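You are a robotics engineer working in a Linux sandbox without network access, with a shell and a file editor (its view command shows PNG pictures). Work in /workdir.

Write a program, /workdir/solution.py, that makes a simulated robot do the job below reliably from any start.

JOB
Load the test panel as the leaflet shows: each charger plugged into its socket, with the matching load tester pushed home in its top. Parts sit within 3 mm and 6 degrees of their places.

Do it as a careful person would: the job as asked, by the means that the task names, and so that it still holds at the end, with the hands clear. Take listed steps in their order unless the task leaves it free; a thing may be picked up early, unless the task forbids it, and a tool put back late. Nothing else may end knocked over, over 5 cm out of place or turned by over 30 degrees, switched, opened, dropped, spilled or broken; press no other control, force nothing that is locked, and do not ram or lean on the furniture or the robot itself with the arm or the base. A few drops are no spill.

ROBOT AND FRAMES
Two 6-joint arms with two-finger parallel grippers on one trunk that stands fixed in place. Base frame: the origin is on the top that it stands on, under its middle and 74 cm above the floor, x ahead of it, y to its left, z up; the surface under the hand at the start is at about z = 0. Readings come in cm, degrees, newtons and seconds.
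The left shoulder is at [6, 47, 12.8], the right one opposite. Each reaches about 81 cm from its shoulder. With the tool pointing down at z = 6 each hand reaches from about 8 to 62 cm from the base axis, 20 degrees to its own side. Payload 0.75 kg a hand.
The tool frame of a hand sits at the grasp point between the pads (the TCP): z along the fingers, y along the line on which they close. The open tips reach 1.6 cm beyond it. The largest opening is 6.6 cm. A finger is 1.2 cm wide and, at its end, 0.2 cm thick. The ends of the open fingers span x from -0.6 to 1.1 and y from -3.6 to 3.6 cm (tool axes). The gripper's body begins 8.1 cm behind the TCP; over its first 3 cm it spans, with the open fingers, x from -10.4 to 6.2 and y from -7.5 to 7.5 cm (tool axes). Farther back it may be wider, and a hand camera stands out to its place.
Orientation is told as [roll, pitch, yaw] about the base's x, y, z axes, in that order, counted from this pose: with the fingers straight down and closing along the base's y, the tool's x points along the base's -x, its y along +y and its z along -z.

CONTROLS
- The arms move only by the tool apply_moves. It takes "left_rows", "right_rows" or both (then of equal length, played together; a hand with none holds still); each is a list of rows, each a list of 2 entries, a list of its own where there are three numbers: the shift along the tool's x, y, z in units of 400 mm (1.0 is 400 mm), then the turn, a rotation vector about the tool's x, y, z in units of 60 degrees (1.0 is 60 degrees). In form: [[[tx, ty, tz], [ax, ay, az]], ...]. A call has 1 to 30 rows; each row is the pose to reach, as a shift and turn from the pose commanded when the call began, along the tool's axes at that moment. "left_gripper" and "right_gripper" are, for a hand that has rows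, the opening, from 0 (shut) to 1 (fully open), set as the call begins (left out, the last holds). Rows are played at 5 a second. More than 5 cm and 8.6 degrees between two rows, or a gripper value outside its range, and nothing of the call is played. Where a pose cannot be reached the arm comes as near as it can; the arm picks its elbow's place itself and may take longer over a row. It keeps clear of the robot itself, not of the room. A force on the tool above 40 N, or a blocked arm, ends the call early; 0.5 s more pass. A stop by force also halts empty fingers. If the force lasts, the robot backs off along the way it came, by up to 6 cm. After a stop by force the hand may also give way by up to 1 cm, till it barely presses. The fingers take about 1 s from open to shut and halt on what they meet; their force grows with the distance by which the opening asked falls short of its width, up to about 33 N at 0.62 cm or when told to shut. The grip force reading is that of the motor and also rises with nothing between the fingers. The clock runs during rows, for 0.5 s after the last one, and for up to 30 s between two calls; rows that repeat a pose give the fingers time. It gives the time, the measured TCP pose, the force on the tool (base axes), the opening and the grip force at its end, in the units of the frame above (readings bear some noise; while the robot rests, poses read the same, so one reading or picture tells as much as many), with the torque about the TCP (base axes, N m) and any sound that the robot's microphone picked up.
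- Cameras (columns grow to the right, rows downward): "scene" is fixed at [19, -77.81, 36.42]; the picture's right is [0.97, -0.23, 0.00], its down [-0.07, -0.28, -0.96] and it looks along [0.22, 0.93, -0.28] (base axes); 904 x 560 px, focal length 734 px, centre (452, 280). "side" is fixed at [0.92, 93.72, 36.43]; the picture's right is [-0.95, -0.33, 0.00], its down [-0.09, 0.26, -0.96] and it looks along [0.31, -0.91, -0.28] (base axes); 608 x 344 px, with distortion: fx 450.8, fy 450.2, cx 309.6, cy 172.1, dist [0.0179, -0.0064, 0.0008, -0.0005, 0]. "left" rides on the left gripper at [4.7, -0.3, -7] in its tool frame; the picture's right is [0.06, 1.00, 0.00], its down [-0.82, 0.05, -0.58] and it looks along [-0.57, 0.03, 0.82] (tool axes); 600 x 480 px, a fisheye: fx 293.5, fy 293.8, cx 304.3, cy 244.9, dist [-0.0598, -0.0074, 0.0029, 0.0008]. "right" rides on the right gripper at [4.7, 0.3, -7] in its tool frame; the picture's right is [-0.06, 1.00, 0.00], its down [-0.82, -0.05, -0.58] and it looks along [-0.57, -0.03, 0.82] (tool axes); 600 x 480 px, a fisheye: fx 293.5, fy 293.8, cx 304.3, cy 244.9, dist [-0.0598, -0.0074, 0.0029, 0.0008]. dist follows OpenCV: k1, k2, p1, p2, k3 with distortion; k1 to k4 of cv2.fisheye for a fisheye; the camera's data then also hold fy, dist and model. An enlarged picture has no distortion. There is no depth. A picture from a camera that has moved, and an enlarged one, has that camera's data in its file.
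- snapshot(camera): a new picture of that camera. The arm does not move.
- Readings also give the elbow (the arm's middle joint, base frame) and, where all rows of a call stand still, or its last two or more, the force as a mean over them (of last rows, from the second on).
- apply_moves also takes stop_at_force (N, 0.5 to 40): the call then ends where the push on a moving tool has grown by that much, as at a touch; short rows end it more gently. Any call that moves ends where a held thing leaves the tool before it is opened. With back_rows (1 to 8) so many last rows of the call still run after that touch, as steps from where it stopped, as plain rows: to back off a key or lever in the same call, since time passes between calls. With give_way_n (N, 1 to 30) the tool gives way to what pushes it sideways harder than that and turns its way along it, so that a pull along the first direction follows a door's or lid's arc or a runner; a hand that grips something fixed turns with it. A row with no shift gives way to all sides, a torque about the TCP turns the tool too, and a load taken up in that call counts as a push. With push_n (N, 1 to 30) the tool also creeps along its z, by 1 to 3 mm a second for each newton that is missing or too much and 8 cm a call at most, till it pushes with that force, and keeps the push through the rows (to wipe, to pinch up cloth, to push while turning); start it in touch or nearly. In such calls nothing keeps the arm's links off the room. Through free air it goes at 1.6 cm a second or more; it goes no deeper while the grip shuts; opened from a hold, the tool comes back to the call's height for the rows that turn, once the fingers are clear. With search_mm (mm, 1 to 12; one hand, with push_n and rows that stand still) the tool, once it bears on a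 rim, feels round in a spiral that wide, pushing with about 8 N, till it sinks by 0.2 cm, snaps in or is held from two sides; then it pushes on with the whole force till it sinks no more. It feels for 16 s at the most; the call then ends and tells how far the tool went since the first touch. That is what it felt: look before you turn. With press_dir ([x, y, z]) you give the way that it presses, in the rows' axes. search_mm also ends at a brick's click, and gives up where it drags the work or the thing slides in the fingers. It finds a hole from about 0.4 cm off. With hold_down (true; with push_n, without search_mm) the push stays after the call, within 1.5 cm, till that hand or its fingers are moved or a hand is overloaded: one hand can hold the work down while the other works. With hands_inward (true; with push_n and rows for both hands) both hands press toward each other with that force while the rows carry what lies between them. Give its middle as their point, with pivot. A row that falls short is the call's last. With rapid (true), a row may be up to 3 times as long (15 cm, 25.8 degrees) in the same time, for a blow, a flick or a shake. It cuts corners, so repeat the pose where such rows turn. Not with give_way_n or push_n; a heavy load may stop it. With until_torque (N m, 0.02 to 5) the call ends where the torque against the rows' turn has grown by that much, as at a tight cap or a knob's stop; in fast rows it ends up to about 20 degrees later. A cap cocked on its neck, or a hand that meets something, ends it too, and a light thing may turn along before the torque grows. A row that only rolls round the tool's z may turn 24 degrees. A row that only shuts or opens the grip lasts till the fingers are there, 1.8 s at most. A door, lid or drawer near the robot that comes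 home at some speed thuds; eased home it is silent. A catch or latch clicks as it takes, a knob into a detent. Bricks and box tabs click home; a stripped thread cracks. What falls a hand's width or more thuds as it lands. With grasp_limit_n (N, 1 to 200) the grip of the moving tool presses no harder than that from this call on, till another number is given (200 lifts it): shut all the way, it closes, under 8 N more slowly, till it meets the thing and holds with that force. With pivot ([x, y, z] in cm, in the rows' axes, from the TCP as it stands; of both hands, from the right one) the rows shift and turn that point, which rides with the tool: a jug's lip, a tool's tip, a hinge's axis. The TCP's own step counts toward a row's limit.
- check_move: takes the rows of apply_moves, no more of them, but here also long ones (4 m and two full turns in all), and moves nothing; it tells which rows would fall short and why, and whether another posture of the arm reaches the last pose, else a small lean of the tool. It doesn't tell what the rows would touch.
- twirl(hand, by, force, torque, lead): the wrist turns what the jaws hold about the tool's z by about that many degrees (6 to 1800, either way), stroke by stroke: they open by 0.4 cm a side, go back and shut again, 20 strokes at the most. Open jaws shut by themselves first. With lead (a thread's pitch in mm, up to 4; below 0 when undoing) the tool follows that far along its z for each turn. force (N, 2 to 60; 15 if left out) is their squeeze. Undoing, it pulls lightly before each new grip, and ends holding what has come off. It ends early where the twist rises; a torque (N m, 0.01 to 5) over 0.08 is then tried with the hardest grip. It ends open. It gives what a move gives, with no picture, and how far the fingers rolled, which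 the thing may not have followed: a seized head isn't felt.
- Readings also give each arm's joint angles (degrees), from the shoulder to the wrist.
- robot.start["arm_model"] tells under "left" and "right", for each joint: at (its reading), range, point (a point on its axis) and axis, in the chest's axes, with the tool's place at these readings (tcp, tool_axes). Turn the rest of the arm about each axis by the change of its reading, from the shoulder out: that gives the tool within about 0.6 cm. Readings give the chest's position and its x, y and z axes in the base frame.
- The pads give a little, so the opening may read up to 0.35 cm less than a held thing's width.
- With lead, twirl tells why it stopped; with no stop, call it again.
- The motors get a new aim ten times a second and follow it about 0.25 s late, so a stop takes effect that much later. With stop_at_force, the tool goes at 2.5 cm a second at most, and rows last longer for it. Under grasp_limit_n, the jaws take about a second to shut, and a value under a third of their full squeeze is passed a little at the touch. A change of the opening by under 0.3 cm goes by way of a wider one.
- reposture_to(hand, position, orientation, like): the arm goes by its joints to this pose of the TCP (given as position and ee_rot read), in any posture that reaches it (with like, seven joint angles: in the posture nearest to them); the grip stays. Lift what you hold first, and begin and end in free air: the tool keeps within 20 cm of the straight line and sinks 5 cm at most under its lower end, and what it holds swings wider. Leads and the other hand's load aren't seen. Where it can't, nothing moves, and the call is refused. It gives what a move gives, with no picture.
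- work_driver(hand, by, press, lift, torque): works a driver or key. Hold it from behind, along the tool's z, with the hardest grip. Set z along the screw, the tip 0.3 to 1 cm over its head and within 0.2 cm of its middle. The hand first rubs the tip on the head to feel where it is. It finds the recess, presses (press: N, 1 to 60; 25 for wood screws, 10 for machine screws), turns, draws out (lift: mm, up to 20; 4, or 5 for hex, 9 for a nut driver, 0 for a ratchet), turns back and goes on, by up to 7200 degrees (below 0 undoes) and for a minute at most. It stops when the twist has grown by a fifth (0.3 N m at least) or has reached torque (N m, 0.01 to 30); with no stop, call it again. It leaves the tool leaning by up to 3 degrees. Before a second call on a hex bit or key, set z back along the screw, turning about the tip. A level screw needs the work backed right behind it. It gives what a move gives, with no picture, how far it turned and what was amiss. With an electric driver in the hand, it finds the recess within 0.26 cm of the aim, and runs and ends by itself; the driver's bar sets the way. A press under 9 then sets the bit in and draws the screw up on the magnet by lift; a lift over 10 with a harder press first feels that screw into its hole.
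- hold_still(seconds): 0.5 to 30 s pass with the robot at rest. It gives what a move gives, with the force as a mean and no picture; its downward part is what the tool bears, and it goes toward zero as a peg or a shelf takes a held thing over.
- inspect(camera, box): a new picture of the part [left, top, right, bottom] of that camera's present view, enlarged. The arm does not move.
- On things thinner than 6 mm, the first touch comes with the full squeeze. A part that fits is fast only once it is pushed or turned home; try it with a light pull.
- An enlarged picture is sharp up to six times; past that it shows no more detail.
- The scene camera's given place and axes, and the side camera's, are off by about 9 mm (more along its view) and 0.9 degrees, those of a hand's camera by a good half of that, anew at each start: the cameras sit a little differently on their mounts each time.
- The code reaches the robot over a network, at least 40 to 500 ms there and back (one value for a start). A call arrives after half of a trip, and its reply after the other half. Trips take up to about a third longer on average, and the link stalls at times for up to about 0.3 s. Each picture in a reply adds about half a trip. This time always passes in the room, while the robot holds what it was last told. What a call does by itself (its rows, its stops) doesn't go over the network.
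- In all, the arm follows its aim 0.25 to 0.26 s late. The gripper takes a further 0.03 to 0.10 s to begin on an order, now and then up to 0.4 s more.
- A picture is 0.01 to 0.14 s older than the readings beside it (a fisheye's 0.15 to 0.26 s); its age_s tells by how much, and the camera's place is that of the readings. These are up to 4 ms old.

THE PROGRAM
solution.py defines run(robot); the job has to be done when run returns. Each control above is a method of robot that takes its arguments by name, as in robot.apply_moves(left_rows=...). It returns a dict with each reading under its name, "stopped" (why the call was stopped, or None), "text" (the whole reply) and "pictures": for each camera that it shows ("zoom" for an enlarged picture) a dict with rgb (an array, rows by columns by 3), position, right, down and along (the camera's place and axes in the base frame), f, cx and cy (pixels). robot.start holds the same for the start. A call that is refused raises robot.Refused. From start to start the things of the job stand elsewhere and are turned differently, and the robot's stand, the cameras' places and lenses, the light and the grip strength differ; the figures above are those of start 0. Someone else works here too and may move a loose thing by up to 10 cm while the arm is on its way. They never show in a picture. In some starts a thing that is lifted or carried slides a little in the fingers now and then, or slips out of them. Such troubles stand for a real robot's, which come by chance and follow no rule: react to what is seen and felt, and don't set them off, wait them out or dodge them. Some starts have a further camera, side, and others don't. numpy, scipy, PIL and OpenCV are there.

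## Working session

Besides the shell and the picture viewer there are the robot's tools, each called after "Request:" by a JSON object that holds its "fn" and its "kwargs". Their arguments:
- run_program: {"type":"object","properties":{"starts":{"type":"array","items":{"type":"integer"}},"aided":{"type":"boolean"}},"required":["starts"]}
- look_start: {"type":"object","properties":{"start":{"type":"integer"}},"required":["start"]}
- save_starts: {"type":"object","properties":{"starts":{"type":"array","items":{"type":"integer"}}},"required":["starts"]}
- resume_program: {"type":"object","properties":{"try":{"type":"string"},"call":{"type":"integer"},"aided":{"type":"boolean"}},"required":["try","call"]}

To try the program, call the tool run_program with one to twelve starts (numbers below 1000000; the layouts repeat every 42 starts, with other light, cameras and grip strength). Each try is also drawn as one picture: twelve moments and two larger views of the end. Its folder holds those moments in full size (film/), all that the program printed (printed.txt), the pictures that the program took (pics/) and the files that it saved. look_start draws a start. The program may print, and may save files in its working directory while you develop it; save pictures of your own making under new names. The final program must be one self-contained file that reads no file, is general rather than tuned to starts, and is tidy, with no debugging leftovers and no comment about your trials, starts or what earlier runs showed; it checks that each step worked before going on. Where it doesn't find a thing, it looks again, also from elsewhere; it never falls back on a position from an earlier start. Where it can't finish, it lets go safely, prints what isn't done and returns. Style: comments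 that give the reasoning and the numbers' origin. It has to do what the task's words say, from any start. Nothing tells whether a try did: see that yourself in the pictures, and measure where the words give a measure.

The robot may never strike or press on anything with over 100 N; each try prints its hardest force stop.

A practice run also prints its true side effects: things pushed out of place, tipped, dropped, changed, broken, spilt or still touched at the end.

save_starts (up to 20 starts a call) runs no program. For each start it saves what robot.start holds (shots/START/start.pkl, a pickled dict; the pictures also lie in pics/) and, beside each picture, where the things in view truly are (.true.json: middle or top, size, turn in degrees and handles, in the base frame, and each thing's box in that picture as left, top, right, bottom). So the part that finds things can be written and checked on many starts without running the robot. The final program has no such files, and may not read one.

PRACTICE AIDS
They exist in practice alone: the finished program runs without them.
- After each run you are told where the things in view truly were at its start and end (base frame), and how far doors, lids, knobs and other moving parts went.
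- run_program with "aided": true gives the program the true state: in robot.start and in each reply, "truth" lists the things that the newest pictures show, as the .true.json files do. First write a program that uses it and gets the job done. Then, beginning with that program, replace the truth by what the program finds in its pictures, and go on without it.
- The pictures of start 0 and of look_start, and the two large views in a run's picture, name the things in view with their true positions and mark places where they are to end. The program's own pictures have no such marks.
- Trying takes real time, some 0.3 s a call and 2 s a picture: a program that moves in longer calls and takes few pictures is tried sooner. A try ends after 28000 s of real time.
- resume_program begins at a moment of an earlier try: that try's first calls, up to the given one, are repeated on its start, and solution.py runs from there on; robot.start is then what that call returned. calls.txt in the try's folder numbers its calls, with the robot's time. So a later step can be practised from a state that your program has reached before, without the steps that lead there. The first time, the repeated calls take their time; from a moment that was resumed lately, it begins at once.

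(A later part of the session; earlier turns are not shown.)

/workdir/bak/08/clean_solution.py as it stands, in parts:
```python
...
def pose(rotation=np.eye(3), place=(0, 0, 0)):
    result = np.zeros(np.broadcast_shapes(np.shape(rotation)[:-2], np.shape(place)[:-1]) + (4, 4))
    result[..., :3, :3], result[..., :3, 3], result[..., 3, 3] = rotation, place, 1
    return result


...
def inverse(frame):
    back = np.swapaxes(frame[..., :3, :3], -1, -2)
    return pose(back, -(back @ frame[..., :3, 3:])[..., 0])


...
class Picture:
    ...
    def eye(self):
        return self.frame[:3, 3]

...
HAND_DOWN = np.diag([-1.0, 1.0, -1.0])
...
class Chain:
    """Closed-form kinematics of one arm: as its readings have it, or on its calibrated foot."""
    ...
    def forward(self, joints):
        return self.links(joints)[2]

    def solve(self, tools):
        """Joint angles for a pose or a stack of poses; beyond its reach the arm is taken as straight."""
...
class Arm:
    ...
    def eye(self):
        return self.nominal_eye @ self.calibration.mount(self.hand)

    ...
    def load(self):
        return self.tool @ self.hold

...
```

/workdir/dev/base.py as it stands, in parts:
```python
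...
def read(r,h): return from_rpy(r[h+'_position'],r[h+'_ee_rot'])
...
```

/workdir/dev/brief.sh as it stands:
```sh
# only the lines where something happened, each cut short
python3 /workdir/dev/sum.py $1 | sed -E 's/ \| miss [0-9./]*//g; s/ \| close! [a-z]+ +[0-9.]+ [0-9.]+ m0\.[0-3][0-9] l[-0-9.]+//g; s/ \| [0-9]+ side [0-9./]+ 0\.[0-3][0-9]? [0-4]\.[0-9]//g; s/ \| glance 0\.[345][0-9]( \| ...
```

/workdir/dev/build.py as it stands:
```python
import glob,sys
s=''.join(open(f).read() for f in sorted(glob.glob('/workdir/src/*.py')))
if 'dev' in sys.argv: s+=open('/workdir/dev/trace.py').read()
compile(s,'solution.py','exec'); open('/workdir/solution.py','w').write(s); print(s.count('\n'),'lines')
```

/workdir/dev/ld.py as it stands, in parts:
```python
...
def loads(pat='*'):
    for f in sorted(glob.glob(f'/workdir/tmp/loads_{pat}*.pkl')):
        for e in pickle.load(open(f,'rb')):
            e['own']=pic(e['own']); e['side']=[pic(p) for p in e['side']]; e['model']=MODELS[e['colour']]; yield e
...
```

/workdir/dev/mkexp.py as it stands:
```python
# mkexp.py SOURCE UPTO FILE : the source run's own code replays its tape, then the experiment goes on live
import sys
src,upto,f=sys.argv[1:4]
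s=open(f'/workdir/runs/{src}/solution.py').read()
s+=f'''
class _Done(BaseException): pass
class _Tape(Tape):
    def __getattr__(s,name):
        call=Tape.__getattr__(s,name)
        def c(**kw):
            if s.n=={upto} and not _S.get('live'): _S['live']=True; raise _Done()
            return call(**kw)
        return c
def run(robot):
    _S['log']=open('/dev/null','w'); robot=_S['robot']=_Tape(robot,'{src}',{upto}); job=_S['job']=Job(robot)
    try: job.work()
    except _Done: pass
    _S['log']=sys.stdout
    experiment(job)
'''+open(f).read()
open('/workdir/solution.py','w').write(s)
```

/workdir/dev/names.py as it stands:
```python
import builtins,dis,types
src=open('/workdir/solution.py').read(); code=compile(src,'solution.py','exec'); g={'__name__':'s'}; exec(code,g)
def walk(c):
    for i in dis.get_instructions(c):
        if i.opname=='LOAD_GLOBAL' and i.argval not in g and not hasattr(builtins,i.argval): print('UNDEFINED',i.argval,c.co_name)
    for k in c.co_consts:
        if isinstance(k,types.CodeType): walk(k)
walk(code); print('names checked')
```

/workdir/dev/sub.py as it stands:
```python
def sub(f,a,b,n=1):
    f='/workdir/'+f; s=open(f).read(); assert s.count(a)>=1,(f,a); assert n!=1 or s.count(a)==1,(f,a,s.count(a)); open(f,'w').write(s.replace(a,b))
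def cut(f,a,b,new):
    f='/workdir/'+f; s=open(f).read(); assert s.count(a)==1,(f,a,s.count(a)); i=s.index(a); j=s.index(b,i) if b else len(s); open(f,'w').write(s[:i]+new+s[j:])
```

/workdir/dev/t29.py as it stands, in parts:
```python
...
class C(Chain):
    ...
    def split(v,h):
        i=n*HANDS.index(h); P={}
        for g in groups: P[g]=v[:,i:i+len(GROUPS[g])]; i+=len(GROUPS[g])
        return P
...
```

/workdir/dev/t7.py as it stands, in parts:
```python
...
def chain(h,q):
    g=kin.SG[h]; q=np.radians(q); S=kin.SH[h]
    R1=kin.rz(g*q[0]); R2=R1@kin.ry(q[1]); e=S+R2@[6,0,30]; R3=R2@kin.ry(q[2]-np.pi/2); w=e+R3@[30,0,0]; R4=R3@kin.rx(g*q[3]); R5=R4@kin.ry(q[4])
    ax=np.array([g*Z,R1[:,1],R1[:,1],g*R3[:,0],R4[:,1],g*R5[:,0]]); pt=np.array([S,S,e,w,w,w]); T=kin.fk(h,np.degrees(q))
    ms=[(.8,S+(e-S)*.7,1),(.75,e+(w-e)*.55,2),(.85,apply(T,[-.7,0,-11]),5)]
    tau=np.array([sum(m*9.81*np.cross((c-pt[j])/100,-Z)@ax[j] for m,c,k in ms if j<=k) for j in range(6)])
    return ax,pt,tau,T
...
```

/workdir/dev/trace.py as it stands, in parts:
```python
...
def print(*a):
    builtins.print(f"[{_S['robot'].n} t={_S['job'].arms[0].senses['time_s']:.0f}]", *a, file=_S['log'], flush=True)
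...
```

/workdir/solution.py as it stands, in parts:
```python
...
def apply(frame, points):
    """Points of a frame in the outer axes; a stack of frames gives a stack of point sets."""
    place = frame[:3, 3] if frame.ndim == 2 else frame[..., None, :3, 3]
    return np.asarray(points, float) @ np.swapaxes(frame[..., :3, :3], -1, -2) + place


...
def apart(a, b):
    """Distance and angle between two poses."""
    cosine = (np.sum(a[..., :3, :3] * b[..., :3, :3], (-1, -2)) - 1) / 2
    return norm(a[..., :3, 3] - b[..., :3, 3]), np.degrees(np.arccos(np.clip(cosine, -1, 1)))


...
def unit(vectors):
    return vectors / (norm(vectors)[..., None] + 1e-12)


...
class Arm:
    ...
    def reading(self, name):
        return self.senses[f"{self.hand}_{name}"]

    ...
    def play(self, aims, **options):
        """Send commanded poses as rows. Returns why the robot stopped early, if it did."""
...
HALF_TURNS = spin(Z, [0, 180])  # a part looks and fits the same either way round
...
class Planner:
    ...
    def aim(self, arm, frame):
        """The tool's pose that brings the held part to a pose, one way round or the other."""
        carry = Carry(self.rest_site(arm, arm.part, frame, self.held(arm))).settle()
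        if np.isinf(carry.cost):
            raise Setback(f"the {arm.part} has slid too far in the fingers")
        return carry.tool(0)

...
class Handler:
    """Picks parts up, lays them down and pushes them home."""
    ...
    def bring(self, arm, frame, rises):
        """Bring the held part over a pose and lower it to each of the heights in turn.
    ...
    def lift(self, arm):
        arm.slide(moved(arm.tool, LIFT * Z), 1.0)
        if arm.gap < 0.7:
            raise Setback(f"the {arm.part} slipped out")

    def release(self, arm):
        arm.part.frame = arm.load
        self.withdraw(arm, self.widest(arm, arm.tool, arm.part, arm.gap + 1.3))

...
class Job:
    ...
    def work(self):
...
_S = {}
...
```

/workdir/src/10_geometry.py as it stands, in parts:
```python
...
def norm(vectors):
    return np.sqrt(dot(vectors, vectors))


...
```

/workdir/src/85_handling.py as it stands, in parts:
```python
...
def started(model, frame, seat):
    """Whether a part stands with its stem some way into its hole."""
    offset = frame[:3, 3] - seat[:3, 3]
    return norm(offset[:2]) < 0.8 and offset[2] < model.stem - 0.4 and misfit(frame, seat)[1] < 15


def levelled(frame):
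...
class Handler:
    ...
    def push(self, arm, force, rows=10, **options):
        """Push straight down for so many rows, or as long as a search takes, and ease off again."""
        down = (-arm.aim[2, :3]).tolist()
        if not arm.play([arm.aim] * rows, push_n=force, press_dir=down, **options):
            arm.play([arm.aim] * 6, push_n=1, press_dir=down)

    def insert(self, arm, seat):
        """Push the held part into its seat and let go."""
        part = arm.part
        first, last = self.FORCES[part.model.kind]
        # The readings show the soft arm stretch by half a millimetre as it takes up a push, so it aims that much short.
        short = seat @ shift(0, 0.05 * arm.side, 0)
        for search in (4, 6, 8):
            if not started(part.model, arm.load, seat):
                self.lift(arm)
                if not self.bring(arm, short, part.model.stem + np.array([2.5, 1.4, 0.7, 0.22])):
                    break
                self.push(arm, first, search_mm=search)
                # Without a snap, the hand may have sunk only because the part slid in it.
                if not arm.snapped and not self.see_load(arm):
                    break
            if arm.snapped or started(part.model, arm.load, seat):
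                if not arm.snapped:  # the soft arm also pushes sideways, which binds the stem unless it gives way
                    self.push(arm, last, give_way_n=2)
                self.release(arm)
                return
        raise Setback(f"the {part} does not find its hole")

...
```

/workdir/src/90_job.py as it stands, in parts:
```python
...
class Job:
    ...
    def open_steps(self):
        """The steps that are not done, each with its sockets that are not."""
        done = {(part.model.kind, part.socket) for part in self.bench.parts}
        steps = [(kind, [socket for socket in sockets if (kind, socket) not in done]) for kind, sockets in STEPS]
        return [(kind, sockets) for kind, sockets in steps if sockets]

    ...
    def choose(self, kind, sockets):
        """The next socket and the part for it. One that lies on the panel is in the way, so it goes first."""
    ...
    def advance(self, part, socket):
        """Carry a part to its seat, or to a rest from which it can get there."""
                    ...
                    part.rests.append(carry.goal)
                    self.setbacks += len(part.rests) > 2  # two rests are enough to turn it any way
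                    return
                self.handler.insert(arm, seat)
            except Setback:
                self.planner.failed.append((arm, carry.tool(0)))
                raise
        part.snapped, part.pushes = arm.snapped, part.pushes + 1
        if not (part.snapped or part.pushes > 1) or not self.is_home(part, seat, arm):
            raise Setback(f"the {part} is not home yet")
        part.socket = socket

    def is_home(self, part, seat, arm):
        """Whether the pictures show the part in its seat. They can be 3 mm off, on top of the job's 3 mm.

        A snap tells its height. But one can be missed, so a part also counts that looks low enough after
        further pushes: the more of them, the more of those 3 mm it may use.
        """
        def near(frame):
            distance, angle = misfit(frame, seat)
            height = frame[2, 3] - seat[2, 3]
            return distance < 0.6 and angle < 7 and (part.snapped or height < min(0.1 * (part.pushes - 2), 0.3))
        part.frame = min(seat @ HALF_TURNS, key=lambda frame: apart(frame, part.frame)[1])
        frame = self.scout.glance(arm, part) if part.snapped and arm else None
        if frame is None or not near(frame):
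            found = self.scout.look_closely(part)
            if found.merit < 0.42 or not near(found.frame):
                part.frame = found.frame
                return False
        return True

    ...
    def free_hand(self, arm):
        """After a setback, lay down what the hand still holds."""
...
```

```bash
cd /workdir; for s in 858102 352382 951055 641651; do tail -n 2 runs/049_start$s/log.txt | cut -c1-200; ls -la runs/049_start$s/tape.pkl; done; cat > /tmp/pf2.py <<'E'
import pickle,numpy as np
exec(open('/workdir/bak/08/clean_solution.py').read())
np.set_printoptions(precision=2,suppress=True,linewidth=200)
st,out=pickle.load(open('/tmp/pushes.pkl','rb'))
K=np.array([43,265,227,10.4,37.1,10.4])
rows=[]
for name,k,kw,prev,r in out:
    hand='left' if 'left_rows' in kw else 'right'
    ch=Chain(st,hand)
    def P(r): return pose(Rotation.from_euler('xyz',r[hand+'_ee_rot'],degrees=True).as_matrix()@HAND_DOWN,r[hand+'_position'])
    T=P(prev); q=ch.solve(T); tip=inverse(T)@np.r_[T[:3,3]-4*Z,1]
    J=np.array([((ch.forward(q+d)-ch.forward(q-d))@tip)[:3] for d in np.eye(6)*.5]).T/np.radians(1)/100
    C=J@np.diag(1/K)@J.T
    F=np.linalg.solve(C,Z); d=C@Z
    mf=np.array(r.get(hand+'_mean force',[np.nan]*3)); f=np.array(r[hand+'_force'])
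    rows.append((kw['push_n'],'search_mm' in kw,F/F[2],mf/mf[2],f/f[2],d/d[2]))
    if len(rows)%3==0: print(name[-6:],k,hand[0],kw['push_n'],'S' if 'search_mm' in kw else '-','pred',(F/F[2])[:2],'mean',(mf/mf[2])[:2],mf[2],'end',f,'dir',(d/d[2])[:2],'czz %.3f'%(C[2,2]*100),r.get('heard'),r.get(f'the {hand} tool went since the first touch'))
for force in (16,26):
  a=np.array([r[2][:2] for r in rows if r[1] and r[0]==force]).ravel(); b=np.array([r[3][:2] for r in rows if r[1] and r[0]==force]).ravel(); m=np.isfinite(b)
  print(force,np.corrcoef(a[m],b[m])[0,1],np.polyfit(a[m],b[m],1))
E
python3 /tmp/pf2.py
```

```text
-rw-r--r-- 1 agent agent 24935800 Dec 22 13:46 runs/049_start858102/tape.pkl
-rw-r--r-- 1 agent agent 24935768 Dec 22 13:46 runs/049_start352382/tape.pkl
-rw-r--r-- 1 agent agent 24936819 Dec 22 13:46 runs/049_start951055/tape.pkl
-rw-r--r-- 1 agent agent 24939508 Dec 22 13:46 runs/049_start641651/tape.pkl
art224 213 r 26 S pred [-0.44 -0.37] mean [-0.25 -0.3 ] 8.41 end [-1.3 -3.1  2.4] dir [0.82 0.06] czz 0.213 snap [0.11, 0.01, -1.26]
art224 379 r 30 - pred [-0.19 -0.28] mean [-0.17 -0.23] 22.89 end [-4.  -6.3 32.2] dir [0.14 0.51] czz 0.142 None None
art224 433 l 26 S pred [-0.44  0.44] mean [-0.23  0.04] 7.55 end [0.  1.3 2.4] dir [ 0.77 -0.08] czz 0.263 snap [-0.02, 0.01, -1.27]
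art224 600 l 30 - pred [-0.23  0.41] mean [-0.16  0.29] 22.31 end [-2.7  6.6 33.1] dir [ 0.02 -0.58] czz 0.180 None None
art224 653 r 16 S pred [-0.19 -0.38] mean [0.24 0.32] 7.47 end [0.2 0.  2. ] dir [-0.12  0.53] czz 0.194 snap [-0.05, -0.35, -0.9]
art286 140 l 26 S pred [-0.39  0.42] mean [-0.26  0.35] 8.85 end [-0.8  0.1  0.5] dir [ 0.78 -0.04] czz 0.287 snap [-0.06, 0.0, -1.29]
art286 260 r 26 S pred [-0.33 -0.35] mean [-0.09 -0.3 ] 9.12 end [-1.3 -0.7  2.9] dir [1.03 0.33] czz 0.157 snap [0.14, 0.0, -1.31]
art286 363 r 16 S pred [-0.12 -0.33] mean [0.13 0.24] 8.12 end [-0.5 -1.2 -3.5] dir [-0.13  0.44] czz 0.183 snap [-0.1, 0.03, -0.85]
art286 433 r 16 S pred [-0.09 -0.36] mean [-0.12 -0.  ] 8.48 end [-0.4 -1.2 -0.6] dir [-0.11  0.45] czz 0.169 snap [-0.03, 0.07, -0.52]
art303 102 r 26 S pred [-0.29 -0.31] mean [-0.27 -0.06] 7.95 end [-0.2  0.7 -0.3] dir [1.06 0.3 ] czz 0.143 snap [-0.03, 0.0, -1.22]
art303 199 r 26 S pred [-0.05 -0.01] mean [-0.09  0.01] 9.2 end [ 0.1  2.8 -2.9] dir [ 0.44 -0.03] czz 0.085 snap [-0.18, -0.04, -1.9]
art303 307 r 16 S pred [-0.1  -0.36] mean [-0.06 -0.06] 7.3 end [-1.7 -1.7  2.7] dir [0.04 0.41] czz 0.166 snap [-0.03, 0.25, -0.56]
art303 376 r 16 S pred [-0.05 -0.29] mean [-0.08  0.18] 7.96 end [-0.6 -1.7 -0.1] dir [0.09 0.34] czz 0.150 snap [0.02, 0.07, -0.6]
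t40756 86 r 26 S pred [-0.43 -0.38] mean [-0.26 -0.17] 8.71 end [ 0.3 -1.1  1.1] dir [0.89 0.14] czz 0.216 snap [0.07, 0.01, -1.21]
t40756 196 r 26 S pred [-0.24 -0.28] mean [-0.26 -0.22] 8.39 end [ 0.4 -0.6 -3.7] dir [0.95 0.24] czz 0.136 snap [0.06, -0.03, -1.71]
t40756 301 r 16 S pred [-0.17 -0.49] mean [0.12 0.1 ] 7.44 end [-0.8 -1.4  0.6] dir [-0.21  0.5 ] czz 0.231 snap [-0.18, -0.04, -0.7]
t40756 371 r 16 S pred [-0.1  -0.43] mean [0.18 0.29] 7.87 end [ 0.1  2.  -0.8] dir [-0.16  0.44] czz 0.197 snap [-0.02, 0.01, -0.6]
494262 72 r 26 S pred [-0.55 -0.31] mean [-0.05 -0.11] 9.77 end [-2.9 -2.6  6.2] dir [0.9  0.18] czz 0.153 snap [-0.27, -0.11, -1.99]
494262 173 r 26 S pred [-0.47 -0.3 ] mean [-0.4  -0.37] 10.37 end [-2.5 -1.   1.9] dir [1.08 0.3 ] czz 0.139 None [0.08, -0.07, -1.24]
494262 227 l 26 S pred [-0.43  0.6 ] mean [-0.25  0.29] 7.79 end [-0.9 -0.7  1.6] dir [ 0.61 -0.19] czz 0.378 snap [0.01, -0.06, -1.27]
494262 300 r 16 S pred [-0.16 -0.17] mean [-0.19 -0.14] 10.16 end [-1.2 -0.5  3.2] dir [0.15 0.51] czz 0.102 snap [0.04, 0.04, -0.55]
494262 369 r 16 S pred [-0.13 -0.19] mean [-0.08 -0.1 ] 10.06 end [-0.9  0.5  7.9] dir [0.1  0.67] czz 0.082 snap [0.04, 0.06, -0.59]
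730311 126 l 26 S pred [-0.51  0.38] mean [-0.41  0.25] 8.86 end [-2.9  1.2  5.4] dir [ 0.83 -0.16] czz 0.194 snap [0.07, 0.03, -1.25]
730311 203 l 26 S pred [-0.21  0.28] mean [-0.1   0.03] 8.88 end [-0.2 -1.  -1.2] dir [ 0.67 -0.25] czz 0.134 snap [0.03, -0.05, -1.26]
730311 297 r 16 S pred [-0.2  -0.48] mean [0.08 0.09] 7.93 end [-0.4 -0.2  1.2] dir [-0.19  0.52] czz 0.235 snap [-0.02, 0.05, -0.73]
730311 369 r 16 S pred [-0.13 -0.42] mean [0.05 0.2 ] 8.97 end [0.5 0.3 1.8] dir [-0.14  0.47] czz 0.196 snap [-0.07, -0.01, -0.47]
898181 101 l 26 S pred [-0.43  0.45] mean [-0.32  0.3 ] 7.18 end [ 0.9 -0.1 -3.3] dir [ 0.74 -0.02] czz 0.291 None [0.05, 0.0, -1.02]
898181 179 r 26 S pred [-0.34 -0.29] mean [-0.24 -0.17] 8.68 end [-1.2  0.5 -0.6] dir [1.03 0.15] czz 0.154 snap [-0.04, -0.02, -1.22]
898181 250 r 30 - pred [-0.11 -0.18] mean [-0.15 -0.27] 23.1 end [-4.8 -9.4 32.7] dir [0.27 0.24] czz 0.121 snap None
898181 352 r 16 S pred [-0.14 -0.2 ] mean [0.2  0.45] 7.28 end [0.2 1.6 4.1] dir [0.11 0.28] czz 0.148 snap [-0.05, 0.01, -0.62]
898181 423 r 16 S pred [-0.12 -0.23] mean [-0.07  0.08] 9.28 end [0.3 0.  3. ] dir [0.13 0.35] czz 0.131 snap [-0.02, 0.03, -0.51]
16 -0.28061082085707423 [-0.29 -0.05]
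26 0.8875363623675571 [ 0.58 -0.03]
```

```bash
cd /workdir; rm -rf runs/049_start{858102,352382,951055,641651}/tape.pkl; python3 dev/build.py; cp solution.py bak/09/clean_solution.py; cp -r src bak/09/src
for s in 049_start730311 049_start494262 049_start40756 049_start898181 044_start303; do echo $s; grep -B3 -m1 "PLAN.*tester" runs/$s/log.txt | cut -c1-150; done
cat > dev/e_comp.py <<'E'
STIFF = np.array([43, 265, 227, 10.4, 37.1, 10.4])
def yield_way(arm):
    q = arm.joints; tip = apply(arm.hold, arm.part.model.tip)
    J = np.array([apply(arm.chain.forward(q + d), tip) - apply(arm.chain.forward(q - d), tip) for d in np.eye(6) * .5]).T
    return unit(J @ (J[2] / STIFF))
def show(arm, tag):
    seat = _S['job'].seat_in_work; T = arm.load; G = min(seat @ HALF_TURNS, key=lambda g: apart(g, T)[1])
    builtins.print('EXP', tag, T[:3, 3] - G[:3, 3], Rotation.from_matrix(T[:3, :3] @ G[:3, :3].T).as_rotvec(degrees=True).round(1), 'F', arm.reading('force'), arm.heard)
def insert(self, arm, seat):
    part = arm.part
    self.lift(arm)
    self.bring(arm, seat, part.model.stem + np.array([2.5, 1.4, 0.7, 0.22]))
    down = (-arm.aim[2, :3]).tolist()
    show(arm, f'{part} over')
    arm.play([arm.aim] * 10, push_n=LIGHT, press_dir=down, search_mm=4); show(arm, ' search')
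    if not arm.snapped:
        way = (-yield_way(arm) @ arm.aim[:3, :3]).tolist()
        arm.play([arm.aim] * 10, push_n=16, press_dir=way); show(arm, f' push {yield_way(arm)}')
        arm.play([arm.aim] * 6, push_n=1, press_dir=way)
    self.release(arm)
def experiment(job):
    _S['log'] = open('log.txt', 'w')
    Handler.insert = insert
    job.work()
LIGHT = 4
E
```

```text
2287 lines
049_start730311
[248 t=549]  PUSH 26 4 SNAP from [0.01 0.13 1.86] [-0.  -0.1  0.2] to [-0.07 -0.04 -0.22] [-0.2 -0.1 -0.3] 4s
[251 t=554]  glance sup 0.60 n 160 cover [14.48 17.9 ] [-0.02  0.   -0.14] 0.8 
[256 t=567]  close yellow tester [ 40.62 -25.66   4.22] z [-0.01  0.    1.  ] moved [0.02 4.34] merit 0.84 lead 3.2 from 251
[256 t=567] PLAN yellow tester right seat [37.4 14.1 12.6] cost 3.3 w 1.3 tilt 48>48 cam top skew 0
049_start494262
[227 t=504]  PUSH 26 4 SNAP from [-0.15 -0.07  2.08] [-0.   0.2 -0.2] to [-0.09 -0.08 -0.25] [ 0.1 -1.6  0.3] 5s
[230 t=508]  glance sup 0.66 n 160 cover [17.39 22.57] [-0.03  0.02 -0.15] 0.3 
[235 t=521]  close yellow tester [ 40.53 -45.99   4.27] z [-0.01  0.    1.  ] moved [0.11 1.95] merit 0.81 lead 2.1 from 230
[235 t=521] PLAN yellow tester right seat [37.5 -6.1 12.6] cost 0.7 w 2.2 tilt 6>6 cam top skew 0
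049_start40756
[274 t=674]  PUSH 26 4 SNAP from [0.03 0.1  2.12] [ 0.   0.2 -0.1] to [-0.05  0.01 -0.14] [-0.5 -0.   0.1] 4s
[277 t=678]  glance sup 0.71 n 160 cover [14.34 17.26] [-0.06 -0.04 -0.12] 0.4 
[282 t=693]  close yellow tester [ 28.84 -30.84   4.28] z [-0.02  0.01  1.  ] moved [0.04 0.95] merit 0.82 lead 3.4 from 277
[282 t=693] PLAN yellow tester right seat [32.7  9.  12.6] cost 1.7 w 1.3 tilt 24>24 cam top skew 0
049_start898181
[302 t=688]  PUSH 26 4 SNAP from [ 0.13 -0.11  2.24] [-0.3 -0.1 -0.2] to [-0.13  0.12 -0.18] [-1.1 -2.5  0.2] 8s
[305 t=692]  glance sup 0.71 n 160 cover [14.43 17.44] [-0.04  0.01 -0.09] 0.6 
[310 t=706]  close yellow tester [ 34.02 -35.5    4.17] z [-0.05  0.02  1.  ] moved [0.19 6.42] merit 0.79 lead 2.7 from 305
[310 t=706] PLAN yellow tester right seat [37.7  4.3 12.6] cost 1.6 w 1.3 tilt 24>24 cam top skew 0
044_start303
[282 t=648]  PUSH 26 4 SNAP from [-0.03 -0.07  2.07] [-0.1  0.  -0.2] to [ 0.06  0.01 -0.19] [-0.5  0.3  0.2] 4s
[285 t=652]  glance sup 0.60 n 104 cover [14.   17.13] [-0.01  0.01 -0.1 ] 0.2 
[290 t=664]  close yellow tester [ 25.86 -35.76   4.23] z [-0.03  0.01  1.  ] moved [0.1  4.25] merit 0.81 lead 3.2 from 285
[290 t=664] PLAN yellow tester right seat [23.1  4.  12.6] cost 0.9 w 1.3 tilt 12>12 cam under skew 0
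```

```bash
cd /workdir; python3 dev/mkexp.py 049_start730311 251 dev/e_comp.py; python3 dev/names.py
```

```text
names checked
```

Request:
{"fn": "resume_program", "kwargs": {"try": "049_start730311", "call": 251, "aided": true}}

```text
start 730311: the program ran to its end; ended at 883 s after 154 calls; force stops 0; side effects: none; picture: runs/050_start730311/film.png
truly, at the start (base frame, cm): white fast charger middle [38.6, 50.6, 1.4], turned 150.0 degrees; yellow load tester middle [40.6, -25.8, 3.8], turned -90.0 degrees; black fast charger middle [12.9, 24.4, 1.4], turned -95.0 degrees; red load tester middle [40.6, -15.2, 3.8], turned -90.0 degrees; green fast charger middle [17.4, 37.1, 1.4], turned -147.0 degrees; blue load tester middle [40.6, -20.5, 3.8], turned -90.0 degrees; green fast charger middle [22.2, 23.8, 1.4], turned 135.0 degrees; blue load tester middle [33.4, -20.5, 3.8], turned -90.0 degrees; white fast charger middle [48.1, 16.7, 1.4], turned 51.0 degrees; yellow load tester middle [33.4, -25.8, 3.8], turned -90.0 degrees; black fast charger middle [58.5, 34.0, 1.4], turned -122.0 degrees; red load tester middle [33.4, -15.2, 3.8], turned -90.0 degrees; leaflet middle [64.2, 6.1, 13.3], turned -88.0 degrees
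truly, at the end (base frame, cm): white fast charger middle [37.5, 13.9, 6.6], turned 90.0 degrees; yellow load tester middle [37.5, 13.7, 12.2], turned -90.0 degrees; black fast charger middle [37.5, 5.9, 6.6], turned 90.0 degrees; red load tester middle [37.4, 5.6, 12.3], turned -90.0 degrees; green fast charger middle [28.5, 14.0, 6.6], turned 90.0 degrees; blue load tester middle [37.5, -2.0, 12.2], turned -90.0 degrees; green fast charger middle [37.5, -2.0, 6.6], turned 90.0 degrees; blue load tester middle [28.5, 13.9, 12.3], turned -90.0 degrees; white fast charger middle [28.5, 6.0, 6.6], turned 90.0 degrees; yellow load tester middle [28.5, 6.1, 12.3], turned -90.0 degrees; black fast charger middle [28.5, -2.0, 6.6], turned 90.0 degrees; red load tester middle [28.5, -2.0, 12.2], turned -90.0 degrees
EXP yellow tester over [-0.01 -0.03  0.81] [-0.2  0.  -0.3] F [1.3, 1.9, 2.1] 
EXP  search [ 0.02 -0.05  0.16] [ 0.4  0.4 -0.2] F [-1.0, 0.2, 0.3] 
EXP  push [-0.03  0.37  0.93] [-0.06 -0.4   0.02] [ 3.5 -0.4 -0.1] F [5.5, 11.1, 12.7] snap
EXP red tester over [0.   0.06 0.85] [-0.1  0.1 -0.1] F [4.1, 5.9, 2.1] 
EXP  search [-0.05 -0.16  0.22] [ 2.9 -1.2 -0.2] F [-1.1, 0.1, -0.4] 
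EXP  push [-0.07  0.5   0.87] [-0.12 -0.49  0.06] [ 5.9 -2.1  0.1] F [3.4, 9.9, 14.0] snap
EXP blue tester over [0.02 0.02 0.9 ] [-0.1 -0.  -0.2] F [4.1, 4.6, 2.4] 
EXP  search [-0.03 -0.11  0.05] [ 1.5 -1.2 -0. ] F [-0.1, -0.2, -0.4] snap
EXP blue tester over [ 0.15 -0.07  1.06] [-0.3  0.2 -0.1] F [3.4, 7.3, 0.5] 
EXP  search [ 0.04 -0.24  0.08] [ 4.  -0.6 -0.1] F [-0.9, -0.7, 0.8] snap
EXP yellow tester over [-0.1   0.12  1.08] [-0.   0.1  0.1] F [0.7, 1.5, 1.8] 
EXP  search [-0.01  0.13  0.14] [-0.5  0.3  0. ] F [0.2, 0.2, -0.8] snap
EXP red tester over [-0.05  0.04  1.07] [-0.2  0.2 -0. ] F [0.3, 0.6, 2.1] 
EXP  search [-0.04 -0.01 -0.02] [-0.   0.4  0. ] F [0.9, 1.6, 5.2] snap
```

```bash
cd /workdir; cat > dev/e_force.py <<'E'
SETTINGS = [16, 7, 10, 7, 16, 10]
def insert(self, arm, seat):
    part = arm.part
    self.lift(arm); pulled = arm.heard; arm.heard = ''
    self.bring(arm, seat, part.model.stem + np.array([2.5, 1.4, 0.7, 0.22]))
    a = arm.load[:3, 3] - seat[:3, 3]; t = arm.senses['time_s']
    self.push(arm, _S['force'], search_mm=4); first = arm.snapped; t = arm.senses['time_s'] - t
    if not first: self.push(arm, 14, give_way_n=2)
    _S['note'] = [first, arm.snapped, t, *a[:2], *(arm.load[:2, 3] - seat[:2, 3]), arm.gap]
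    self.release(arm)
def experiment(job):
    import json
    _S['log'] = open('log.txt', 'w'); out = open('exp.txt', 'w')
    Handler.insert = insert
    for k in range(6):
        socket, part = job.choose(*job.open_steps()[0])
        for force in np.roll(SETTINGS, k):
            _S['force'] = int(force); part.socket = None
            try: job.advance(part, socket)
            except Setback as s:
                builtins.print('setback', s)
                for arm in job.arms: job.free_hand(arm)
                continue
            truth = _S['robot'].seen[-1][2]['truth']; seat = job.seat('tester', socket)[:3, 3]
            near = {w: [t for t in truth if w in t['name'] and norm(np.array(t['centre'][:2]) - seat[:2]) < 2] for w in ('tester', 'charger')}
            builtins.print(json.dumps([socket, int(force), [float(v) for v in _S['note']], [[t['centre'], t.get('tilt')] for w in near for t in near[w]]]), file=out, flush=True)
        part.socket = socket
E
cat > dev/a_force.py <<'E'
import sys,glob,json,numpy as np,collections
by=collections.defaultdict(list)
for n in sys.argv[1:]:
    for f in glob.glob(f'/workdir/runs/{n}_*/exp.txt'):
        for l in open(f):
            s,force,note,tr=json.loads(l)
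            if tr: y=tr[0][0][1]; by[force].append((round(10*(y-round(y))),note[0],note[1],note[2],s))
for k in sorted(by):
    a=np.array(by[k],float); print(k,len(a),'mean %.2f rms %.2f first %.2f snapped %.2f t %.1f'%(a[:,0].mean(),np.sqrt((a[:,0]**2).mean()),a[:,1].mean(),a[:,2].mean(),a[:,3].mean()),' '.join(f"{int(r[0])}{'' if r[1] else '*'}" for r in a))
E
python3 dev/mkexp.py 049_start730311 251 dev/e_force.py; python3 dev/names.py
```

```text
names checked
```

Request:
{"fn": "resume_program", "kwargs": {"try": "049_start730311", "call": 251, "aided": true}}

```text
start 730311: the program ran to its end; ended at 1925 s after 855 calls; force stops 0; side effects: none; picture: runs/051_start730311/film.png
truly, at the start (base frame, cm): white fast charger middle [38.6, 50.6, 1.4], turned 150.0 degrees; yellow load tester middle [40.6, -25.8, 3.8], turned -90.0 degrees; black fast charger middle [12.9, 24.4, 1.4], turned -95.0 degrees; red load tester middle [40.6, -15.2, 3.8], turned -90.0 degrees; green fast charger middle [17.4, 37.1, 1.4], turned -147.0 degrees; blue load tester middle [40.6, -20.5, 3.8], turned -90.0 degrees; green fast charger middle [22.2, 23.8, 1.4], turned 135.0 degrees; blue load tester middle [33.4, -20.5, 3.8], turned -90.0 degrees; white fast charger middle [48.1, 16.7, 1.4], turned 51.0 degrees; yellow load tester middle [33.4, -25.8, 3.8], turned -90.0 degrees; black fast charger middle [58.5, 34.0, 1.4], turned -122.0 degrees; red load tester middle [33.4, -15.2, 3.8], turned -90.0 degrees; leaflet middle [64.2, 6.1, 13.3], turned -88.0 degrees
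truly, at the end (base frame, cm): white fast charger middle [37.5, 14.0, 6.6], turned 90.0 degrees; yellow load tester middle [37.5, 14.0, 12.3], turned -90.0 degrees; black fast charger middle [37.5, 6.0, 6.6], turned 90.0 degrees; red load tester middle [37.5, 5.9, 12.2], turned -90.0 degrees; green fast charger middle [28.5, 14.0, 6.6], turned 90.0 degrees; blue load tester middle [37.5, -1.9, 12.2], turned -90.0 degrees; green fast charger middle [37.5, -2.0, 6.6], turned 90.0 degrees; blue load tester middle [28.5, 14.0, 12.3], turned -90.0 degrees; white fast charger middle [28.5, 6.0, 6.6], turned 90.0 degrees; yellow load tester middle [28.5, 6.0, 12.3], turned -90.0 degrees; black fast charger middle [28.5, -2.0, 6.6], turned 90.0 degrees; red load tester middle [28.5, -1.9, 12.2], turned -90.0 degrees; leaflet middle [64.2, 6.1, 13.3], turned -88.0 degrees
```

```bash
cd /workdir; python3 dev/a_force.py 051; cp bak/08/clean_solution.py solution.py; grep -c "stop:" runs/051*/log.txt; grep "heard" runs/051*/log.txt | sed 's/.*heard//' | sort | uniq -c
```

```text
7 12 mean 0.08 rms 0.87 first 1.00 snapped 1.00 t 5.9 0 0 0 0 -2 1 2 0 0 0 0 0
10 12 mean -0.17 rms 0.71 first 0.92 snapped 1.00 t 5.4 0 0 -2 0 0 0 0 0 1 0 0* -1
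16 12 mean -0.08 rms 0.96 first 1.00 snapped 1.00 t 3.9 2 0 -1 -1 1 -1 -1 -1 0 0 0 1
0
     30  pop
```

```bash
cd /workdir; cat > /tmp/gl.py <<'E'
import re,json,numpy as np
np.set_printoptions(precision=2,suppress=True,linewidth=200)
L=open('runs/051_start730311/log.txt').read().split('\n'); G=[]; C=[]
def vec(s): return [np.array([float(x) for x in re.findall(r'-?\d+\.?\d*',v)]) for v in re.findall(r'\[([^\]]*)\]',s)]
state=0
for l in L:
    b=l.split('] ',1)[-1]
    if b.startswith('PLAN'): seat=vec(b)[0]
    if b.startswith(' PUSH'): state=1
    elif b.startswith(' glance') and state==1: G.append([*vec(b)[-1],float(b.split()[2]),np.nan]); state=2
    elif b.startswith(' close') and state==2:
        d=vec(b)[0]-seat
        if abs(d[1])<1: G[-1][-1]=d[1]
        state=0
T=[json.loads(l) for l in open('runs/051_start730311/exp.txt')]
t=np.array([x[3][0][0][1]-round(x[3][0][0][1]) for x in T]); G=np.array(G)
for k in range(6): print('true',t[6*k:6*k+6],'glance',G[6*k:6*k+6,1],'x',G[6*k:6*k+6,0],'close',G[6*k:6*k+6,4])
print(np.std(G[:,1]-t),np.mean(G[:,1]-t),np.corrcoef(G[:,1],t)[0,1],G[:,3].min())
E
python3 /tmp/gl.py; for s in 049_start494262 049_start898181 049_start730311 049_start40756 044_start303 044_start286 039_start189; do echo $s $(grep -A1 "PUSH 16" runs/$s/log.txt | grep glance | sed -E 's/.*sup ([0-9.]+).*\] \[(.*)\].*/(\1:\2)/'); done; echo 050 $(grep -B1 "close\|^$" runs/050*/log.txt | grep glance | sed -E 's/.*sup ([0-9.]+).*\] \[(.*)\].*/(\1:\2)/')
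```

```text
true [0.2 0.  0.  0.  0.  0. ] glance [ 0.27 -0.02 -0.05 -0.02 -0.05 -0.08] x [-0.01  0.01  0.02  0.04  0.01  0.07] close [0.24 0.08 0.04 0.02 0.    nan]
true [-0.2 -0.1  0.   0.   0.  -0.1] glance [-0.28 -0.08 -0.09 -0.07 -0.   -0.1 ] x [-0.16  0.03  0.02  0.02  0.09  0.06] close [-0.13 -0.03  0.    0.02  0.04   nan]
true [ 0.1  0.  -0.1 -0.2  0.   0.1] glance [ 0.09 -0.02 -0.11 -0.16  0.08  0.09] x [-0.01 -0.06 -0.02  0.    0.06  0.  ] close [ 0.08 -0.02 -0.09 -0.15  0.06   nan]
true [ 0.2 -0.1  0.  -0.1  0.   0. ] glance [ 0.17 -0.1  -0.   -0.14 -0.01 -0.07] x [ 0.    0.07  0.01  0.1  -0.    0.01] close [ 0.19 -0.08 -0.02 -0.04  0.02   nan]
true [0.1 0.  0.  0.  0.  0. ] glance [ 0.09 -0.04 -0.01 -0.09 -0.03 -0.09] x [0.08 0.   0.08 0.05 0.04 0.05] close [ 0.1   0.04  0.01  0.   -0.02   nan]
true [ 0.   0.   0.   0.  -0.1  0.1] glance [ 0.08  0.06  0.15 -0.   -0.12  0.07] x [ 0.08 -0.01  0.04  0.1   0.14  0.06] close [ 0.03  0.01  0.02 -0.02 -0.14   nan]
0.052546275901448176 -0.013333333333333315 0.8613791931786356 0.78
049_start494262 (0.81:-0.09 -0.04 0.03) (0.85:0.12 0.19 0.01) (0.85:0.08 0.07 0. ) (0.85:0.09 0.03 0.01) (0.83: 0.02 0.12 -0.01) (0.87: 0.08 -0.04 -0.01)
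049_start898181 (0.85:-0.05 -0.03 -0.01) (0.83:-0. -0.01 0.03) (0.83:0.09 0.06 0.01) (0.83:-0.05 0.19 0.02) (0.81:-0.03 0.07 -0.02) (0.84: 0.02 0. -0.02)
049_start730311 (0.81:0.04 0.23 0. ) (0.88:-0.08 0.14 0.01) (0.84:0.04 0.06 0. ) (0.82:-0.01 0.14 0.01) (0.82: 0.07 0.05 -0. ) (0.86:0.06 0.08 0. )
049_start40756 (0.84:-0.07 -0.25 -0.01) (0.81:-0. 0.18 0.01) (0.81:-0.03 0.04 -0.01) (0.79:-0.08 0.04 -0.01) (0.80:-0.03 0.1 -0.01) (0.82:-0.05 -0.06 -0.04)
044_start303 (0.83:-0.01 0.21 0.02) (0.83:-0. 0.09 -0. ) (0.83:-0. 0.1 0. ) (0.84:-0.01 0.09 0.01) (0.81:-0.01 0.05 -0. ) (0.82:-0.01 0.03 -0.03)
044_start286 (0.80: 0.04 0.11 -0. ) (0.83:0.03 0.17 0.05) (0.84:0.01 0.06 0.03) (0.83:0.05 0.13 0.04) (0.81:-0.01 0.06 0.01) (0.84:0.05 0.11 0.01)
039_start189 (0.87:-0.05 0.2 0. ) (0.84:0.04 0.38 0.05) (0.85:-0.04 0.06 0.01) (0.84:0.02 0.15 0.02) (0.85: 0.03 -0.01 -0.01) (0.82:0.08 0.04 0.01)
050 (0.81:-0.04 -0.27 -0.02) (0.86:-0.17 -0.55 0.04) (0.83:-0.06 -0.02 0.03) (0.80: 0.01 -0.13 0. ) (0.82:0.08 0.18 0.05)
```

```bash
cd /workdir; cat > /tmp/ed.py <<'E'
exec(open('/workdir/dev/sub.py').read())
sub('src/85_handling.py','''            if not started(part.model, arm.load, seat):
                self.lift(arm)''','''            if part.snapped or not started(part.model, arm.load, seat):  # one that snapped in badly comes out first
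                self.lift(arm)''')
sub('src/90_job.py','''        if not (part.snapped or part.pushes > 1) or not self.is_home(part, seat, arm):
''','''        # A tester has play in its port. Right after the push it is seen to within 1 mm, so one that looks
        # 2 mm aside could be past the job's 3 mm. It is then set in anew, twice at most.
        aside = 0.2 if part.model.kind == "tester" and part.pushes < 3 else np.inf
        if not (part.snapped or part.pushes > 1) or not self.is_home(part, seat, arm, aside):
''')
sub('src/90_job.py','def is_home(self, part, seat, arm):','def is_home(self, part, seat, arm, aside=np.inf):')
sub('src/90_job.py','''            height = frame[2, 3] - seat[2, 3]
            return distance < 0.6 and angle < 7 and (part.snapped or height < min(0.1 * (part.pushes - 2), 0.3))
''','''            offset = frame[:3, 3] - seat[:3, 3]
            low = part.snapped or offset[2] < min(0.1 * (part.pushes - 2), 0.3)
            return distance < 0.6 and angle < 7 and norm(offset[:2]) < aside and low
''')
E
python3 /tmp/ed.py; python3 dev/build.py; awk 'length>120' solution.py; python3 dev/names.py; python3 dev/build.py dev; rm -f runs/051*/tape.pkl runs/050*/tape.pkl
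```

```text
2291 lines
names checked
2367 lines
```

Request:
{"fn": "run_program", "kwargs": {"starts": [343578,893989,72221,216705]}}

```text
start 343578: the program ran to its end; ended at 827 s after 425 calls; force stops 0; side effects: none; picture: runs/052_start343578/film.png
truly, at the start (base frame, cm): white fast charger middle [49.2, 14.7, 1.4], turned 177.0 degrees; yellow load tester middle [40.6, -35.8, 3.8], turned -90.0 degrees; black fast charger middle [14.6, 15.0, 1.4], turned -5.0 degrees; red load tester middle [40.6, -25.2, 3.8], turned -90.0 degrees; green fast charger middle [25.4, 27.8, 1.4], turned 41.0 degrees; blue load tester middle [40.6, -30.5, 3.8], turned -90.0 degrees; green fast charger middle [30.3, 11.3, 2.7], turned 179.0 degrees; blue load tester middle [33.4, -30.5, 3.8], turned -90.0 degrees; white fast charger middle [49.2, 25.2, 1.4], turned 84.0 degrees; yellow load tester middle [33.4, -35.8, 3.8], turned -90.0 degrees; black fast charger middle [23.4, 33.1, 1.4], turned -162.0 degrees; red load tester middle [33.4, -25.2, 3.8], turned -90.0 degrees; leaflet middle [66.9, -2.1, 13.3], turned -89.0 degrees
truly, at the end (base frame, cm): white fast charger middle [37.5, 4.0, 6.6], turned 90.0 degrees; yellow load tester middle [28.5, -3.9, 12.2], turned 90.0 degrees; black fast charger middle [37.5, -4.0, 6.6], turned 90.0 degrees; red load tester middle [28.5, -12.0, 12.2], turned 90.0 degrees; green fast charger middle [28.5, 4.0, 6.6], turned 90.0 degrees; blue load tester middle [28.5, 4.0, 12.2], turned -91.0 degrees; green fast charger middle [37.5, -12.0, 6.6], turned 90.0 degrees; blue load tester middle [37.5, -11.9, 12.2], turned 90.0 degrees; white fast charger middle [28.5, -4.0, 6.6], turned 90.0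 degrees; yellow load tester middle [37.5, 4.2, 12.2], turned -91.0 degrees; black fast charger middle [28.5, -12.0, 6.6], turned 90.0 degrees; red load tester middle [37.5, -3.9, 12.2], turned 90.0 degrees

start 893989: the program ran to its end; ended at 842 s after 444 calls; force stops 0; side effects: none; picture: runs/052_start893989/film.png
truly, at the start (base frame, cm): white fast charger middle [17.8, 22.6, 1.4], turned 12.0 degrees; yellow load tester middle [40.6, -25.8, 3.8], turned -90.0 degrees; black fast charger middle [42.8, 48.1, 1.4], turned -70.0 degrees; red load tester middle [40.6, -15.2, 3.8], turned -90.0 degrees; green fast charger middle [49.3, 35.7, 1.4], turned 171.0 degrees; blue load tester middle [40.6, -20.5, 3.8], turned -90.0 degrees; green fast charger middle [48.0, 24.8, 1.4], turned 14.0 degrees; blue load tester middle [33.4, -20.5, 3.8], turned -90.0 degrees; white fast charger middle [19.4, 46.4, 1.4], turned 151.0 degrees; yellow load tester middle [33.4, -25.8, 3.8], turned -90.0 degrees; black fast charger middle [15.5, 32.6, 1.4], turned -127.0 degrees; red load tester middle [33.4, -15.2, 3.8], turned -90.0 degrees; leaflet middle [65.8, 15.1, 13.3], turned -85.0 degrees
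truly, at the end (base frame, cm): white fast charger middle [28.5, 6.0, 6.6], turned 90.0 degrees; yellow load tester middle [37.5, 14.1, 12.2], turned -91.0 degrees; black fast charger middle [37.5, 6.0, 6.6], turned 90.0 degrees; red load tester middle [37.5, 6.1, 12.2], turned -90.0 degrees; green fast charger middle [37.5, -2.0, 6.6], turned 90.0 degrees; blue load tester middle [28.5, 14.1, 12.2], turned -91.0 degrees; green fast charger middle [28.5, 14.0, 6.6], turned 90.0 degrees; blue load tester middle [37.4, -1.9, 12.2], turned 90.0 degrees; white fast charger middle [37.5, 14.0, 6.6], turned 90.0 degrees; yellow load tester middle [28.5, 6.0, 12.2], turned -91.0 degrees; black fast charger middle [28.5, -2.0, 6.6], turned 90.0 degrees; red load tester middle [28.5, -2.0, 12.2], turned -91.0 degrees

start 72221: the program ran to its end; ended at 979 s after 517 calls; force stops 0; side effects: none; picture: runs/052_start72221/film.png
truly, at the start (base frame, cm): white fast charger middle [57.4, 41.6, 1.4], turned -103.0 degrees; yellow load tester middle [40.6, -25.8, 3.8], turned -90.0 degrees; black fast charger middle [24.2, 46.5, 1.4], turned -28.0 degrees; red load tester middle [40.6, -15.2, 3.8], turned -90.0 degrees; green fast charger middle [52.3, 33.7, 2.2], turned -141.0 degrees; blue load tester middle [40.6, -20.5, 3.8], turned -90.0 degrees; green fast charger middle [47.7, -1.2, 1.4], turned -149.0 degrees; blue load tester middle [33.4, -20.5, 3.8], turned -90.0 degrees; white fast charger middle [23.8, 38.9, 1.4], turned 163.0 degrees; yellow load tester middle [33.4, -25.8, 3.8], turned -90.0 degrees; black fast charger middle [46.1, 15.0, 1.4], turned -88.0 degrees; red load tester middle [33.4, -15.2, 3.8], turned -90.0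 degrees; leaflet middle [65.8, 11.2, 13.3], turned -95.0 degrees
truly, at the end (base frame, cm): white fast charger middle [28.5, 6.0, 6.6], turned 90.0 degrees; yellow load tester middle [37.5, 13.9, 12.2], turned -90.0 degrees; black fast charger middle [37.5, 6.0, 6.6], turned 90.0 degrees; red load tester middle [37.5, 6.1, 12.2], turned -90.0 degrees; green fast charger middle [37.5, -2.0, 6.6], turned -90.0 degrees; blue load tester middle [37.5, -1.9, 12.2], turned -90.0 degrees; green fast charger middle [28.5, 14.0, 6.6], turned 90.0 degrees; blue load tester middle [28.5, 14.2, 12.2], turned -90.0 degrees; white fast charger middle [37.5, 14.0, 6.6], turned 90.0 degrees; yellow load tester middle [28.5, 6.0, 12.2], turned 90.0 degrees; black fast charger middle [28.5, -2.0, 6.6], turned 90.0 degrees; red load tester middle [28.5, -2.1, 12.2], turned -91.0 degrees

start 216705: the program ran to its end; ended at 936 s after 473 calls; force stops 0; side effects: none; picture: runs/052_start216705/film.png
truly, at the start (base frame, cm): white fast charger middle [45.6, 25.4, 1.4], turned -1.0 degrees; yellow load tester middle [35.6, -40.8, 3.8], turned -90.0 degrees; black fast charger middle [14.8, 33.9, 1.4], turned -52.0 degrees; red load tester middle [35.6, -30.2, 3.8], turned -90.0 degrees; green fast charger middle [38.0, 32.3, 1.4], turned -180.0 degrees; blue load tester middle [35.6, -35.5, 3.8], turned -90.0 degrees; green fast charger middle [32.0, 31.2, 1.4], turned 83.0 degrees; blue load tester middle [28.4, -35.5, 3.8], turned -90.0 degrees; white fast charger middle [23.1, 22.8, 1.4], turned -170.0 degrees; yellow load tester middle [28.4, -40.8, 3.8], turned -90.0 degrees; black fast charger middle [43.0, -6.5, 1.4], turned 175.0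 degrees; red load tester middle [28.4, -30.2, 3.8], turned -90.0 degrees; leaflet middle [59.4, -4.5, 13.3], turned -86.0 degrees
truly, at the end (base frame, cm): white fast charger middle [32.5, -1.0, 6.6], turned 90.0 degrees; yellow load tester middle [32.4, -1.1, 12.2], turned 90.0 degrees; black fast charger middle [32.5, -9.0, 6.6], turned 90.0 degrees; red load tester middle [32.5, -9.0, 12.2], turned -90.0 degrees; green fast charger middle [32.5, -17.0, 6.6], turned 90.0 degrees; blue load tester middle [32.5, -17.0, 12.2], turned 90.0 degrees; green fast charger middle [23.5, -1.0, 6.6], turned 90.0 degrees; blue load tester middle [23.4, -1.1, 12.2], turned 90.0 degrees; white fast charger middle [23.5, -9.0, 6.6], turned 90.0 degrees; yellow load tester middle [23.5, -9.0, 12.2], turned 90.0 degrees; black fast charger middle [23.5, -17.0, 6.6], turned 90.0 degrees; red load tester middle [23.5, -16.9, 12.2], turned 90.0 degrees
```

```bash
cd /workdir; sh dev/brief.sh 052 300 60
```

```text
== 052_start216705
445 red t R seat c0.6 w2.2 0>0t | 4:S -0.04 4s | 473 The panel is loaded. | 473 cpu 67 panel [27.79 -9.02  0.05]
== 052_start343578
59 gre c R seat c6.7 w4.4 20>60u | 2nd
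397 red t R seat c0.6 w2.2 0>0t | 4:S -0.02 4s | 425 The panel is loaded. | 425 cpu 57 panel [33.2  -4.18 -0.31]
== 052_start72221
81 gre c R seat c1.5 w2.8 66>24t | 4:no 0.16 4s | plain:no 0.22 5s | 102 !green charger is not home yet | thumb:S -0.13 4s
145 bla c L seat c2.1 w4.4 78>12t | 2nd
334 yel t R seat c3.3 w1.3 48>48t | 4:S -0.06 4s | 360 !yellow tester is not home yet
364 yel t L seat c0.6 w2.2 6>6t | 374 heard pop | 4:S -0.03 4s
486 red t R seat c0.8 w1.3 6>6u | 4:S -0.04 5s | 517 The panel is loaded. | 517 cpu 83 panel [33.07  6.09 -0.2 ]
== 052_start893989
179 bla c L seat c2.1 w4.4 78>12t | 2nd
252 gre c L seat c6.6 w4.4 30>60u | 267 side 0.35/0.62 1.67 29.3 | 4:S -0. 4s
283 yel t R seat c3.3 w1.3 48>48t | 298 side 0.43/0.80 0.86 4.1 | 4:S -0.1 7s
413 red t R seat c0.7 w1.3 6>6u | 4:S -0.03 3s | 444 The panel is loaded. | 444 cpu 58 panel [33.08  6.09 -0.11]
```

```bash
cd /workdir; python3 dev/build.py; python3 dev/names.py; mkdir -p bak/10; cp solution.py bak/10/clean_solution.py; cp -r src bak/10/; md5sum solution.py; grep -n "open(\|truth\|import os\|pickle" solution.py
```

```text
2291 lines
names checked
9c64bb89d7658a6e792858b3997f3ea4  solution.py
```

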